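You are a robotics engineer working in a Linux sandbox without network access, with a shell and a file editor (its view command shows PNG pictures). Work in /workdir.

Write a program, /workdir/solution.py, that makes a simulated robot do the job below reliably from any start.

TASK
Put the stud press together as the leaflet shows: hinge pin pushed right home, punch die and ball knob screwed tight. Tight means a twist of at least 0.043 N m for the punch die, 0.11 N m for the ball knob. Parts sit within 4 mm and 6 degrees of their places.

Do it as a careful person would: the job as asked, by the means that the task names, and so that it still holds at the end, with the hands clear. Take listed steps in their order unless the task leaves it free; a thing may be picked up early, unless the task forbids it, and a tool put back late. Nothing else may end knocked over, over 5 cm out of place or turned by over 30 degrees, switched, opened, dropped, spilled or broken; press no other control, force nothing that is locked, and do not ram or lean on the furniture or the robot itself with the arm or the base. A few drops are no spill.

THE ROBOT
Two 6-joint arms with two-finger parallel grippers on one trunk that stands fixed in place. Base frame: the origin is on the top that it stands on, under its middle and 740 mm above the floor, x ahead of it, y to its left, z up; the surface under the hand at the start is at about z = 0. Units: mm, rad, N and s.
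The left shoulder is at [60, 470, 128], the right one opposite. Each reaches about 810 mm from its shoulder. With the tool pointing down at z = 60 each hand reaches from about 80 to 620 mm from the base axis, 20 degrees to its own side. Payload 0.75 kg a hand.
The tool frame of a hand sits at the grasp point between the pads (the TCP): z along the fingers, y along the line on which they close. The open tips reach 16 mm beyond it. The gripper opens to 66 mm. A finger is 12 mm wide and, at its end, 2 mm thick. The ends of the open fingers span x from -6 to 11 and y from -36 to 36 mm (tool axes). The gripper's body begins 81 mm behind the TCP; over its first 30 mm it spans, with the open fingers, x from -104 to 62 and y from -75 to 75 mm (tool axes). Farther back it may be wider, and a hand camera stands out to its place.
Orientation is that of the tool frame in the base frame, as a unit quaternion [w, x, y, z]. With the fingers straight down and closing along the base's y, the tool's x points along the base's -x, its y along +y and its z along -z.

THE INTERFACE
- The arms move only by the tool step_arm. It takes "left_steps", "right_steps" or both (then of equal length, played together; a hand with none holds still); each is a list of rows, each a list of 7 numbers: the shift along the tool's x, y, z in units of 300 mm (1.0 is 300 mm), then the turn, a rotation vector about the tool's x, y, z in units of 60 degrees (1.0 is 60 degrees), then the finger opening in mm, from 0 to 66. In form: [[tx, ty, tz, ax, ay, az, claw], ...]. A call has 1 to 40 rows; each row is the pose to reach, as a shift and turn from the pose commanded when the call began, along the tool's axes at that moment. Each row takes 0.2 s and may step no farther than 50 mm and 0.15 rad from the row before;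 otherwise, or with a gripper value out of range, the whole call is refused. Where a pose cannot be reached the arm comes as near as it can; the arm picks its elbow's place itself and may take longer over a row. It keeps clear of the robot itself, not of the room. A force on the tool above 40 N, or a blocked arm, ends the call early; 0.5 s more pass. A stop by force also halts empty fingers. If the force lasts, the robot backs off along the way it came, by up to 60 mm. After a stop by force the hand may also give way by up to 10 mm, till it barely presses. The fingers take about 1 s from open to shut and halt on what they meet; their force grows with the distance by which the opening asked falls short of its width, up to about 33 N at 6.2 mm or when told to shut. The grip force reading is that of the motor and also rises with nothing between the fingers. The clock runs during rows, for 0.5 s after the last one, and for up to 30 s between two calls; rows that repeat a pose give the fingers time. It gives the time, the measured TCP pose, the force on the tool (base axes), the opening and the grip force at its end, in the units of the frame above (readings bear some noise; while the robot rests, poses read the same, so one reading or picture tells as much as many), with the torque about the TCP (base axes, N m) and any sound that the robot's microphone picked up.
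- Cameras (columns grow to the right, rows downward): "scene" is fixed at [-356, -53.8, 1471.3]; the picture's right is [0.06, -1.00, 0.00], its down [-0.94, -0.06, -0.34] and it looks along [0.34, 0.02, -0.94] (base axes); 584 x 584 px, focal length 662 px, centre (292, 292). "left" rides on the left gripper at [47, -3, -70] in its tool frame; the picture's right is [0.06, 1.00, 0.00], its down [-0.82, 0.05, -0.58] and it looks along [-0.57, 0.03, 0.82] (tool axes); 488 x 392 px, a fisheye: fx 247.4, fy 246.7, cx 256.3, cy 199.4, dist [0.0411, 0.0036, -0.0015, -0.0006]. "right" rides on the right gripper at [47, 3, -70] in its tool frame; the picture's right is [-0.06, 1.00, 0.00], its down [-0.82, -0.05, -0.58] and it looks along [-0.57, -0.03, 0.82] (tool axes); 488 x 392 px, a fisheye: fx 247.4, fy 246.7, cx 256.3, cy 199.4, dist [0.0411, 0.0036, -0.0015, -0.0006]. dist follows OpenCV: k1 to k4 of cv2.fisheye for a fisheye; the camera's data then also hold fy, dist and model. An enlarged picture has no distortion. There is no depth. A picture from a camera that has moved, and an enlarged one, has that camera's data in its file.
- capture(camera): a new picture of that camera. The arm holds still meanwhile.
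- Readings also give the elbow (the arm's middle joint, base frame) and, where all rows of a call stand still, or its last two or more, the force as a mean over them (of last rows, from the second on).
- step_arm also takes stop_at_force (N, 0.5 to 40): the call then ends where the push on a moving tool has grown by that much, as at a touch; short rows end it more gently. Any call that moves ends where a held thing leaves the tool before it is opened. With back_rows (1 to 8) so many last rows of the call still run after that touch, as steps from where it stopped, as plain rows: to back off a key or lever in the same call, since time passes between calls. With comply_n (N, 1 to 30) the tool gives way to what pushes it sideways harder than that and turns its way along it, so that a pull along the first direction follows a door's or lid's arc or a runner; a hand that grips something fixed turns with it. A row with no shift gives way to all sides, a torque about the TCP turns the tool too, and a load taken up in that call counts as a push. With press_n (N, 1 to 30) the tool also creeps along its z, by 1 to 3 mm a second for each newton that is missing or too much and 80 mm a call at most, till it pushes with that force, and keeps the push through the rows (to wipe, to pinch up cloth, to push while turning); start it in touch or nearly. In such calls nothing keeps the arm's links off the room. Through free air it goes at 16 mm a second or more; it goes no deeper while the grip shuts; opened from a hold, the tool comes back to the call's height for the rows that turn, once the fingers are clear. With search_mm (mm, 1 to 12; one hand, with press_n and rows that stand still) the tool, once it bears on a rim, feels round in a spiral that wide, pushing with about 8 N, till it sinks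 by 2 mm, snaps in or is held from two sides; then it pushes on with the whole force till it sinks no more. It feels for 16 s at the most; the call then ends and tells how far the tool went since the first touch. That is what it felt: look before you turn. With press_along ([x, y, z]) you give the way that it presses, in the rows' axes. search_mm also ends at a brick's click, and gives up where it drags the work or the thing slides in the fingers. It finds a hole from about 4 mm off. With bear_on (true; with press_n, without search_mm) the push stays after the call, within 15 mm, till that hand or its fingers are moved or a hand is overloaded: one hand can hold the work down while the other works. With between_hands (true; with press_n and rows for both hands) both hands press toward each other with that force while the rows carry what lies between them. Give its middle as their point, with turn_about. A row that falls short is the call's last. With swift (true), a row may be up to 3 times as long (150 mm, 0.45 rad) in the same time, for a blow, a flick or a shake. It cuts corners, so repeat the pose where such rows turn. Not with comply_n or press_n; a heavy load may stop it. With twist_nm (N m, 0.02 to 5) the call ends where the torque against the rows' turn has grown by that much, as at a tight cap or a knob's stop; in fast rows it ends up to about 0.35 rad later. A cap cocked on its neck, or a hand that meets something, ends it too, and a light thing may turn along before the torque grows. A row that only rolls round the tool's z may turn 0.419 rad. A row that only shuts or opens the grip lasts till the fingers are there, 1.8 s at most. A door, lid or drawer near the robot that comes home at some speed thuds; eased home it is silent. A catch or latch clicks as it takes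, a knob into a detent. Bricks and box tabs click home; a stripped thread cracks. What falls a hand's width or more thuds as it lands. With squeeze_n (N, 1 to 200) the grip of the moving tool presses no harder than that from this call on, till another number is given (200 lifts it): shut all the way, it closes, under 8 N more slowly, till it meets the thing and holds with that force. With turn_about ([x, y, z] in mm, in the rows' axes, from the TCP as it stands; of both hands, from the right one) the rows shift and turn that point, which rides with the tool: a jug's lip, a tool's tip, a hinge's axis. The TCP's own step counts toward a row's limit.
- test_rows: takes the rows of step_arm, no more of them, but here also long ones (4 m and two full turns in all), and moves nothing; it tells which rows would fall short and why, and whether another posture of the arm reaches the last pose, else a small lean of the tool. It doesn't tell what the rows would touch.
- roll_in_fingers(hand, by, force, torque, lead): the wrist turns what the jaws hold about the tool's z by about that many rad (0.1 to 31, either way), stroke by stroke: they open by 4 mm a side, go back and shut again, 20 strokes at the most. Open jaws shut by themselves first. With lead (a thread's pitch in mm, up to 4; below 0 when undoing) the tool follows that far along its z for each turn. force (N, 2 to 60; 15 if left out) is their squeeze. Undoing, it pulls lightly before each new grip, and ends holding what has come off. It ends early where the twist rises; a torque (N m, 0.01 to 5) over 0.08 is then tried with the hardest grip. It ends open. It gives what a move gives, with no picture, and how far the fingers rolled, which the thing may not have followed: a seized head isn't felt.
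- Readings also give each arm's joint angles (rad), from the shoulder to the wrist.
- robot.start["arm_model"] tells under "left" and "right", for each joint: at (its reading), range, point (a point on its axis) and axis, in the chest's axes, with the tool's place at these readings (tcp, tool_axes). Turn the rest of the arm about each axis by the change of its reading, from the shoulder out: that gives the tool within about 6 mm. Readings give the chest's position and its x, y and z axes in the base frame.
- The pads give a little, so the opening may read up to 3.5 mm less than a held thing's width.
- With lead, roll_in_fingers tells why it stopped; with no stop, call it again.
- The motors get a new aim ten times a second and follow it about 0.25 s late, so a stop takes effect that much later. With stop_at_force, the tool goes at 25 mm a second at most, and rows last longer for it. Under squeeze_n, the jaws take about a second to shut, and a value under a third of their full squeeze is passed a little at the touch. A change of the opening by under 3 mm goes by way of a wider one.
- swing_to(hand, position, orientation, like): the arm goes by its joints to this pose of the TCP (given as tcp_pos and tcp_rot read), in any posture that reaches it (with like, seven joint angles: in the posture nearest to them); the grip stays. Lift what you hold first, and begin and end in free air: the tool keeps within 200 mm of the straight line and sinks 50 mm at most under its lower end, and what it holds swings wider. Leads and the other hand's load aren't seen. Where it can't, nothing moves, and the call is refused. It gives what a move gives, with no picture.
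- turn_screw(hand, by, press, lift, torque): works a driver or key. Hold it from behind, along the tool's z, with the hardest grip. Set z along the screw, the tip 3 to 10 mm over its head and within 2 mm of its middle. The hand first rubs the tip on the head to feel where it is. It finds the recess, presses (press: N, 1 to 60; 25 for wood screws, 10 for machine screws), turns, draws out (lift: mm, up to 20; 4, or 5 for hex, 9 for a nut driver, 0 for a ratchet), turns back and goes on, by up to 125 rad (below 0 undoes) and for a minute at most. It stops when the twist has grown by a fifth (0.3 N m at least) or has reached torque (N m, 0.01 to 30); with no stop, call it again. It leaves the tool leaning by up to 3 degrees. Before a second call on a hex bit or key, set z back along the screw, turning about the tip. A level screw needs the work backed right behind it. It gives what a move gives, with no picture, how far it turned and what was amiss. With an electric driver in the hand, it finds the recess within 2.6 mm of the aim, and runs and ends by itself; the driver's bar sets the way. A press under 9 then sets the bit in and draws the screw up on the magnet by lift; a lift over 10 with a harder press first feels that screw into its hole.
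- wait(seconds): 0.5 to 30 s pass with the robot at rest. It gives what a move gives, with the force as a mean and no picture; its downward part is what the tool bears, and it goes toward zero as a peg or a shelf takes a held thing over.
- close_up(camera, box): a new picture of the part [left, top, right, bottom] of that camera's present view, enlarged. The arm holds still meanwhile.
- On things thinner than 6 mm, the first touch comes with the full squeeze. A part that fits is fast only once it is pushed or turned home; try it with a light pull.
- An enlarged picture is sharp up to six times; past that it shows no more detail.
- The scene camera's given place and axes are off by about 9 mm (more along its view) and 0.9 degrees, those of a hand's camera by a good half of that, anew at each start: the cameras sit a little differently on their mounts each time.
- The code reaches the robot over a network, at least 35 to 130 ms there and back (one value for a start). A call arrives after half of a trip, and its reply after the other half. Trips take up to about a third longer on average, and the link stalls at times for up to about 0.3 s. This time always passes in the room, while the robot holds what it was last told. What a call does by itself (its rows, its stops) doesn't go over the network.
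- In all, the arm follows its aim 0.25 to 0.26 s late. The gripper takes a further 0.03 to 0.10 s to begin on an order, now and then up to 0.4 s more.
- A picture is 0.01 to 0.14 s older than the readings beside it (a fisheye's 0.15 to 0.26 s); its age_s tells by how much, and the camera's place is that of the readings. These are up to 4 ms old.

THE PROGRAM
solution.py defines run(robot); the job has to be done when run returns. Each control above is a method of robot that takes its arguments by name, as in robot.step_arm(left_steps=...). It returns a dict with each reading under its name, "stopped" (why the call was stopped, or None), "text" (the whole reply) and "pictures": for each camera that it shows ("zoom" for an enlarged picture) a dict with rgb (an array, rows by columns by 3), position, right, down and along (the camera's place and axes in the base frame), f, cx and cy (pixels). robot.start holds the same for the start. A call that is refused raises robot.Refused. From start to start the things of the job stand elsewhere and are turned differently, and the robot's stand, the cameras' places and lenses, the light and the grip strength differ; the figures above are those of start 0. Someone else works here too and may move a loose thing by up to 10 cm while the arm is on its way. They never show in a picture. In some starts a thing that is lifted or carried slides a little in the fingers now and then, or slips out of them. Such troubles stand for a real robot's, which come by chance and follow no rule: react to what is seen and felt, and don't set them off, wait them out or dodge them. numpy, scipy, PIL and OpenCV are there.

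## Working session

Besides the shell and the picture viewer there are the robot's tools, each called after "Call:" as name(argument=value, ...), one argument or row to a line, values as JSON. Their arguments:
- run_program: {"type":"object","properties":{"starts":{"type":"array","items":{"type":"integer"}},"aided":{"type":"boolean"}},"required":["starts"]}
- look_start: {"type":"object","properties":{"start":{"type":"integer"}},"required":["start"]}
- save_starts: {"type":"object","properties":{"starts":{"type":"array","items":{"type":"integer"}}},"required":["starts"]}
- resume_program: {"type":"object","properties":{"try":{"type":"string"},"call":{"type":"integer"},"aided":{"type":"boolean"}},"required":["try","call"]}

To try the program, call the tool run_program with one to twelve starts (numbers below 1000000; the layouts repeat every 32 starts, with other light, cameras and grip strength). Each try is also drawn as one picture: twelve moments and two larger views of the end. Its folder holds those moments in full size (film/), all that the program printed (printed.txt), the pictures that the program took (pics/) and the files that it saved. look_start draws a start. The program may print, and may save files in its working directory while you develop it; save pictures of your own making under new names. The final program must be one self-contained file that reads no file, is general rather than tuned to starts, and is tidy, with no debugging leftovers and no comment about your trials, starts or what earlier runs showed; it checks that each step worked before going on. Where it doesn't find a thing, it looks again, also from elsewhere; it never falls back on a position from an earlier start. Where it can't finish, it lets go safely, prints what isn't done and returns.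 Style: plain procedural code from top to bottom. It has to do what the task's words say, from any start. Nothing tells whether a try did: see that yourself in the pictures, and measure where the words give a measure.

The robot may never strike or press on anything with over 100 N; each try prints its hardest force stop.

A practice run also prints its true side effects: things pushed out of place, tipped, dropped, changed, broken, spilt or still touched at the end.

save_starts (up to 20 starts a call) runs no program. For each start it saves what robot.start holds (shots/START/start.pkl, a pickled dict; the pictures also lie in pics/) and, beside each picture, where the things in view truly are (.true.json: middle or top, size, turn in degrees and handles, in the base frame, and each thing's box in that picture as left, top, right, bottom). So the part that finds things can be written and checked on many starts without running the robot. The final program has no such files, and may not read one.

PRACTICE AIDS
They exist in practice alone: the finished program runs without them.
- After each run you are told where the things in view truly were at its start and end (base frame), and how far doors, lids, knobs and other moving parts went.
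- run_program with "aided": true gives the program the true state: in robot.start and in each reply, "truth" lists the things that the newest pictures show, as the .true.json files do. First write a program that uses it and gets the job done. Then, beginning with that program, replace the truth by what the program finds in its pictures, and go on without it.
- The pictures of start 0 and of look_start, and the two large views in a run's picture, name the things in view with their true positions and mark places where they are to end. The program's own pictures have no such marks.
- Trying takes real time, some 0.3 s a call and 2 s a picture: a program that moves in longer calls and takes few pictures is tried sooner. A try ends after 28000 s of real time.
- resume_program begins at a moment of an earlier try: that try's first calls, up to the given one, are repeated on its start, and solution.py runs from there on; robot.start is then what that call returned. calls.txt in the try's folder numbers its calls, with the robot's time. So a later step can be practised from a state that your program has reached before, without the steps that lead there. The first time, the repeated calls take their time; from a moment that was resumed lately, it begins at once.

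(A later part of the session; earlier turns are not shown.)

View /tmp/m.png

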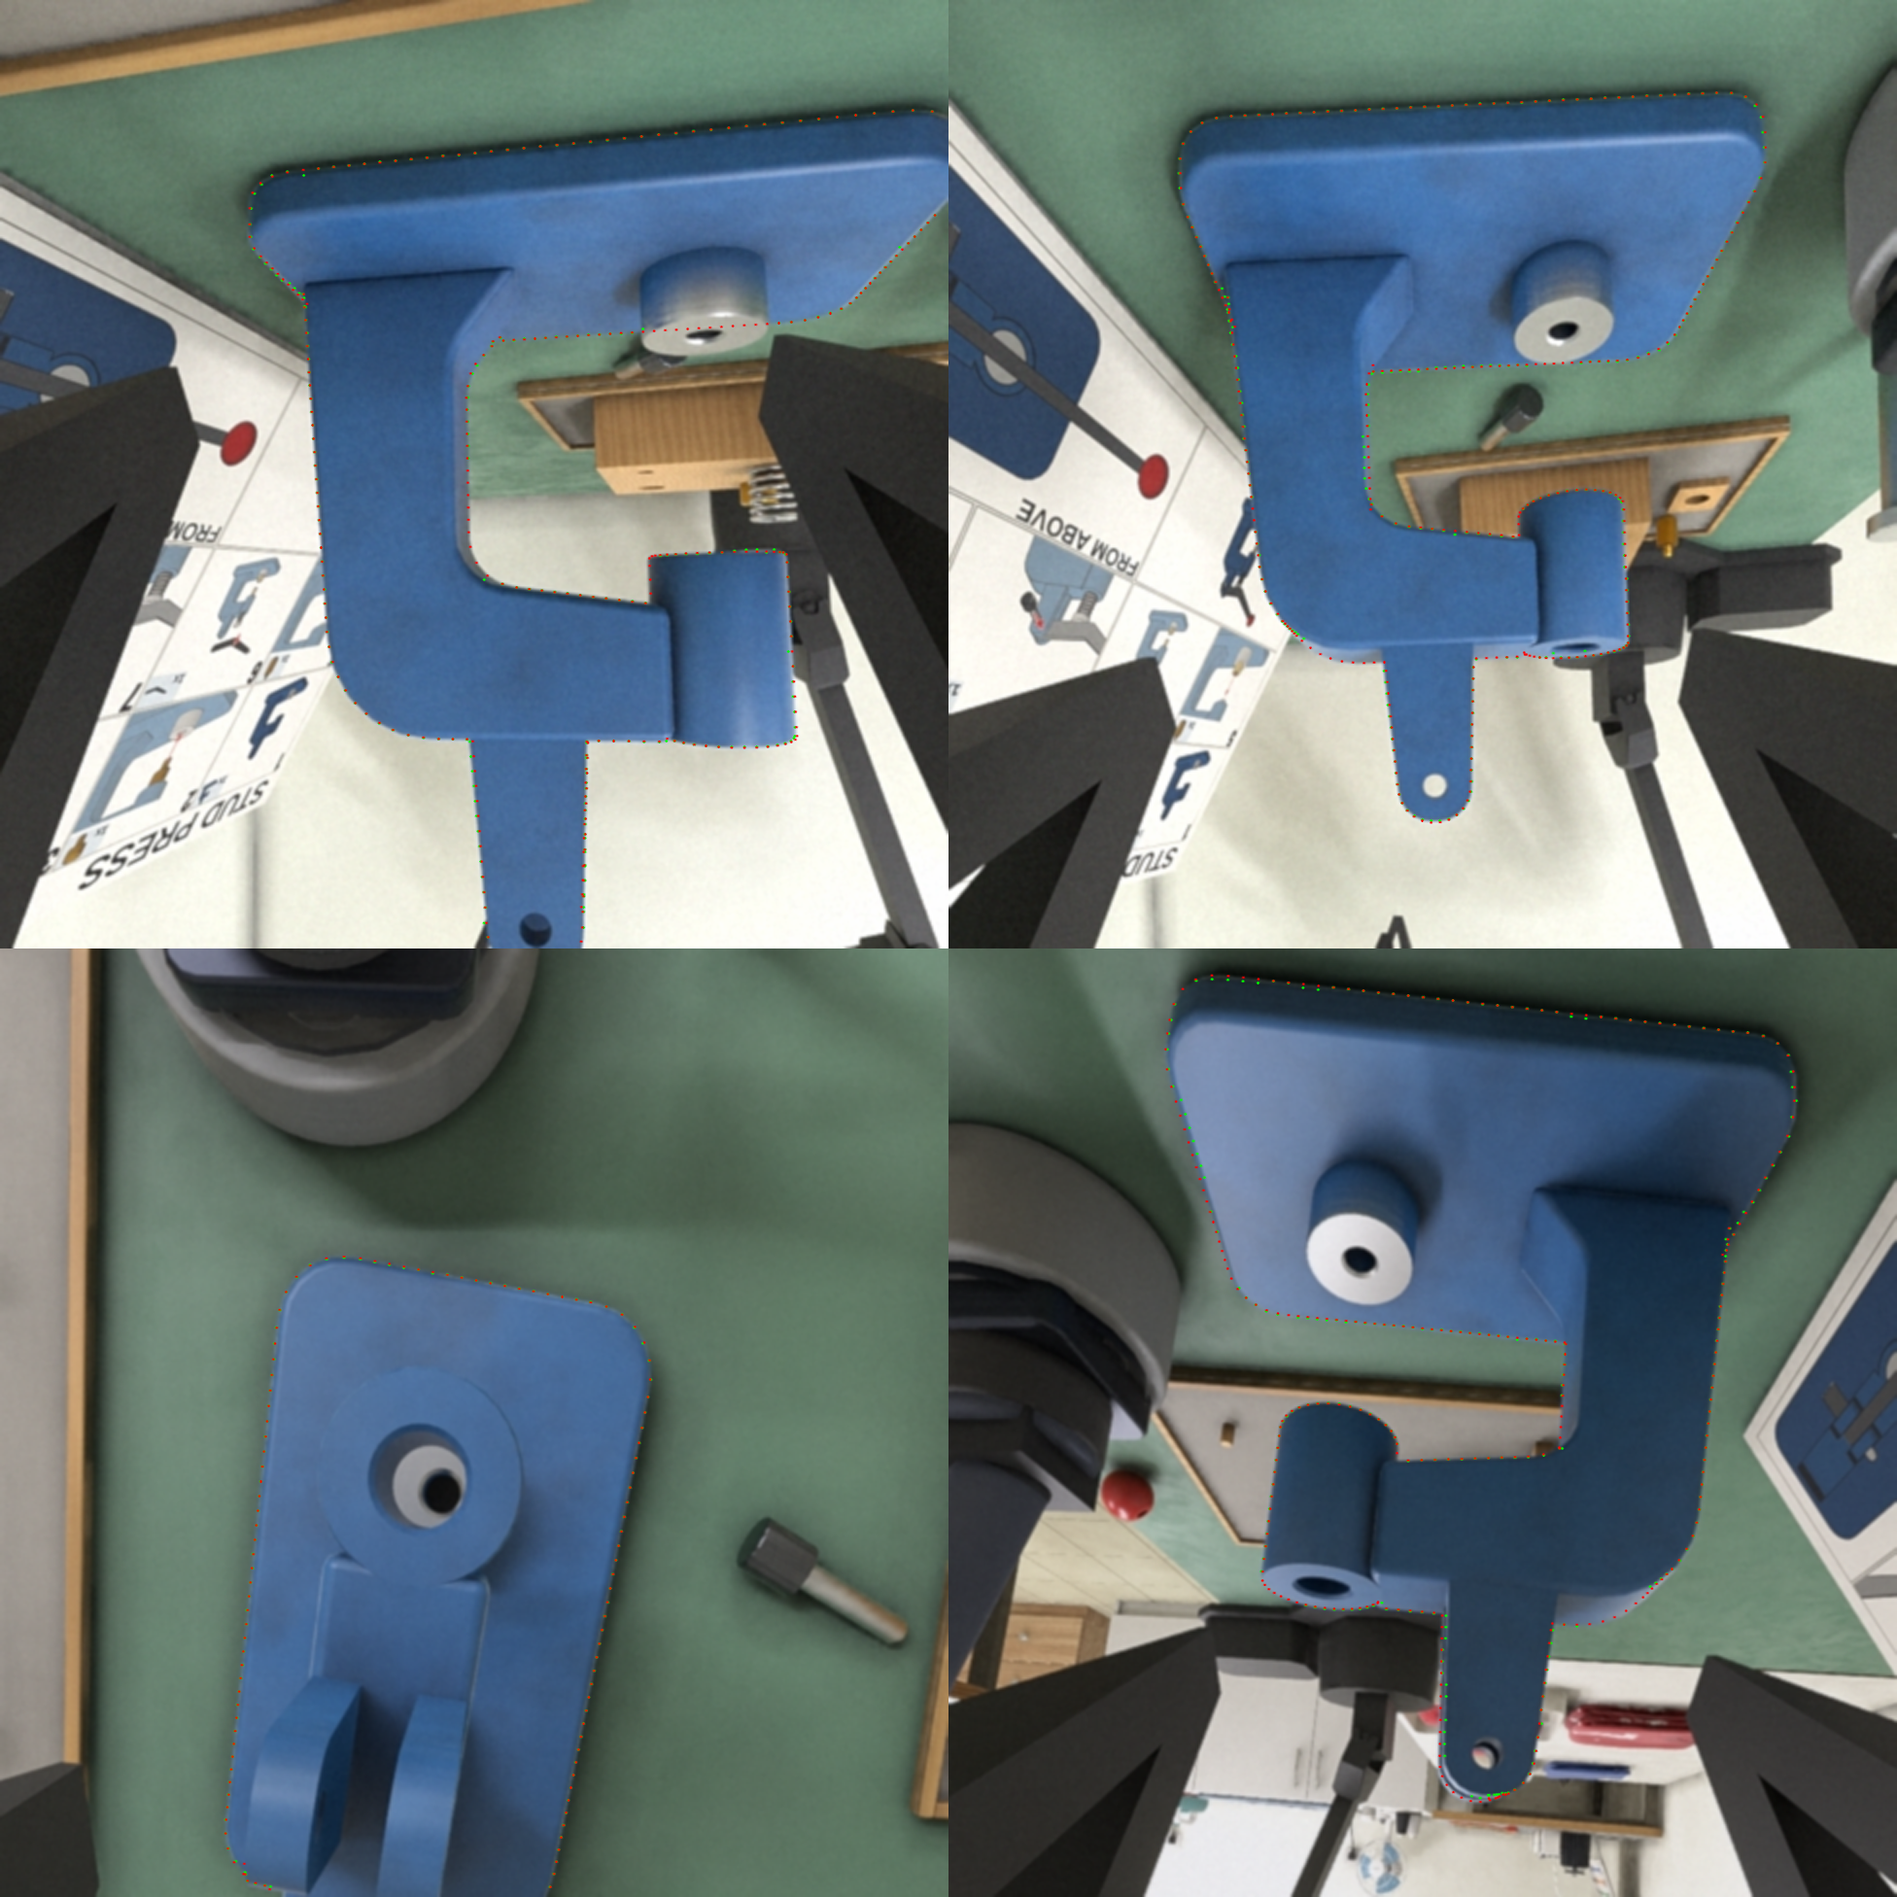

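```bash
cd /workdir && ls -R dev src | head -60 && cat src/a_math.py src/b_arm.py
```

```text
dev:
core.py
fit1.py
fit2.py
framefit.py
leaf.py
lib0.py
mont.py
rect0.py
vis0.py

src:
a_math.py
b_arm.py
c_shape.py
e_image.py
"""Puts the stud press together: cup die, spring, ram, punch die, lever, hinge pin, ball knob.

Lengths are in mm, angles in rad, poses are 4 x 4 matrices in the base frame.
"""
import cv2
import numpy as np
from scipy.spatial.transform import Rotation

HANDS = ("left", "right")
EX, EY, EZ = np.eye(3)
DEG = np.pi / 180


# ---------------------------------------------------------------- poses

def unit(v):
    v = np.asarray(v, float)
    return v / np.maximum(np.linalg.norm(v, axis=-1, keepdims=True), 1e-12)


def norm(v):
    return np.linalg.norm(v, axis=-1)


def wrap(angle):
    return (angle + np.pi) % (2 * np.pi) - np.pi


def heading(angle):
    return np.array([np.cos(angle), np.sin(angle), 0.0])


def azimuth(v):
    return np.arctan2(v[1], v[0])


def rotation(vector):
    return cv2.Rodrigues(np.array(vector, float))[0]


def rotvec(R):
    return Rotation.from_matrix(R[:3, :3]).as_rotvec()


def pose(R=None, p=(0, 0, 0)):
    T = np.eye(4)
    if R is not None:
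        T[:3, :3] = R
    T[:3, 3] = p
    return T


def shift(x, y=None, z=None):
    return pose(p=x if y is None else (x, y, z))


def turn(axis, angle):
    return pose(rotation(np.asarray(axis) * angle))


def standing(x, y, z=0.0, yaw=0.0):
    return pose(rotation(EZ * yaw), (x, y, z))


def aimed(z, x, p=(0, 0, 0)):
    """The pose at p with this z axis, and its x axis as near to x as can be."""
    z = unit(z)
    x = unit(x - z * np.dot(x, z))
    return pose(np.stack([x, np.cross(z, x), z], 1), p)


def inv(T):
    return pose(T[:3, :3].T, -T[:3, :3].T @ T[:3, 3])


def apply(T, points):
    return np.asarray(points, float) @ T[:3, :3].T + T[:3, 3]


def nudge(T, d):
    """T shifted by d[:3] and turned by d[3:] about its own origin, in the outer axes."""
    return pose(rotation(d[3:]) @ T[:3, :3], T[:3, 3] + d[:3])


def offset(A, B):
    """The nudge that takes pose A to pose B."""
    return np.concatenate([B[:3, 3] - A[:3, 3], rotvec(B[:3, :3] @ A[:3, :3].T)])


def between(A, B, share):
    return nudge(A, offset(A, B) * share)


def angle_between(a, b):
    return np.arccos(np.clip(np.dot(unit(a), unit(b)), -1, 1))


def carry(arm):
    """Maps a nudge at one point to the nudge of a point that lies this far from it."""
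    M = np.eye(6)
    M[:3, 3:] = np.cross(np.eye(3), arm).T
    return M


# ---------------------------------------------------------------- the arms and their errors

SHOULDER = {"left": np.array([60.0, 470.0, 128.0]), "right": np.array([60.0, -470.0, 128.0])}
JOINT_SIGN = {"left": np.array([-1, 1, 1, -1, 1, -1.0]), "right": np.ones(6)}
UPPER_ARM, FOREARM, HAND_LENGTH, CRANK = 305.9, 299.9, 199.8, 0.1961
JOINT_LOW = np.array([-3.0, -1.76, 0.1, -3.0, -1.78, -3.0])
JOINT_HIGH = np.array([3.0, 1.17, 3.0, 3.0, 2.15, 3.0])

# From shoulder to TCP: (turns or slides, axis, joint, fixed value, how far off it may be).
CHAIN = [(0, 0, None, 0, 1.0), (0, 1, None, 0, 1.0), (0, 2, None, 0, 1.0),
         (1, 0, None, 0, 0.003), (1, 1, None, 0, 0.003), (1, 2, 0, 0, 0.03),
         (1, 0, None, 0, 0.002), (1, 1, 1, CRANK, 0.02), (0, 2, None, UPPER_ARM, 1.0),
         (1, 0, None, 0, 0.002), (1, 1, 2, -CRANK, 0.02), (0, 2, None, FOREARM, 1.0),
         (1, 2, 3, 0, 0.05), (1, 0, None, 0, 0.002), (1, 1, 4, 0, 0.04),
         (1, 0, None, 0, 0.002), (1, 2, 5, 0, 0.05), (0, 2, None, HAND_LENGTH, 0.3)]
MOUNT_DOUBT = [5.0] * 3 + [0.008] * 3
ARM_DOUBT = np.array([link[4] for link in CHAIN] + MOUNT_DOUBT)


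def chain_pose(hand, q, errors):
    """The TCP at motor angles q, and its nudge for a unit of each error."""
    R, p = np.eye(3), SHOULDER[hand]
    axes, points = [], []
    for (turns, axis, joint, value, _), error in zip(CHAIN, errors):
        value = value + error + (0 if joint is None else q[joint])
        axes.append(R[:, axis])
        points.append(p)
        if turns:
            R = R @ rotation(np.eye(3)[axis] * value)
        else:
            p = p + R[:, axis] * value
    axes = np.array(axes)
    turning = np.array([[link[0]] for link in CHAIN])
    moves = np.where(turning, np.cross(axes, p - np.array(points)), axes)
    return pose(R, p), np.hstack([moves, axes * turning]).T


def arm_points(hand, q):
    """Elbow, wrist and TCP pose of the ideal arm."""
    R = rotation(EZ * q[0])
    elbow = SHOULDER[hand] + R @ rotation(EY * (q[1] + CRANK))[:, 2] * UPPER_ARM
    R = R @ rotation(EY * (q[1] + q[2]))
    wrist = elbow + R[:, 2] * FOREARM
    R = R @ rotation(EZ * q[3]) @ rotation(EY * q[4]) @ rotation(EZ * q[5])
    return elbow, wrist, pose(R, wrist + R[:, 2] * HAND_LENGTH)


def ideal_pose(hand, q):
    return arm_points(hand, q)[2]


def ideal_postures(hand, T):
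    """Both wrist postures in which the ideal arm reaches T, whatever the joints' ranges."""
    d = T[:3, 3] - HAND_LENGTH * T[:3, 2] - SHOULDER[hand]
    far = norm(d)
    if not 30 < far < UPPER_ARM + FOREARM - 0.5:
        return []
    rise = np.arctan2(np.hypot(d[0], d[1]), d[2])
    upper = rise - np.arccos((UPPER_ARM ** 2 + far ** 2 - FOREARM ** 2) / (2 * UPPER_ARM * far))
    fore = rise + np.arccos((FOREARM ** 2 + far ** 2 - UPPER_ARM ** 2) / (2 * FOREARM * far))
    M = (rotation(EZ * azimuth(d)) @ rotation(EY * fore)).T @ T[:3, :3]
    bend = np.arccos(np.clip(M[2, 2], -1, 1))
    return [np.array([azimuth(d), upper - CRANK, fore - upper + CRANK,
                      np.arctan2(s * M[1, 2], s * M[0, 2]), s * bend,
                      np.arctan2(s * M[2, 1], -s * M[2, 0])]) for s in (1, -1)]


def ideal_joints(hand, T, like):
    """The ideal arm's angles for T that lie nearest to `like`, or None."""
    found = [like + wrap(q - like) for q in ideal_postures(hand, T)]
    return min(found, key=lambda q: np.abs(q - like).sum()) if found else None
```

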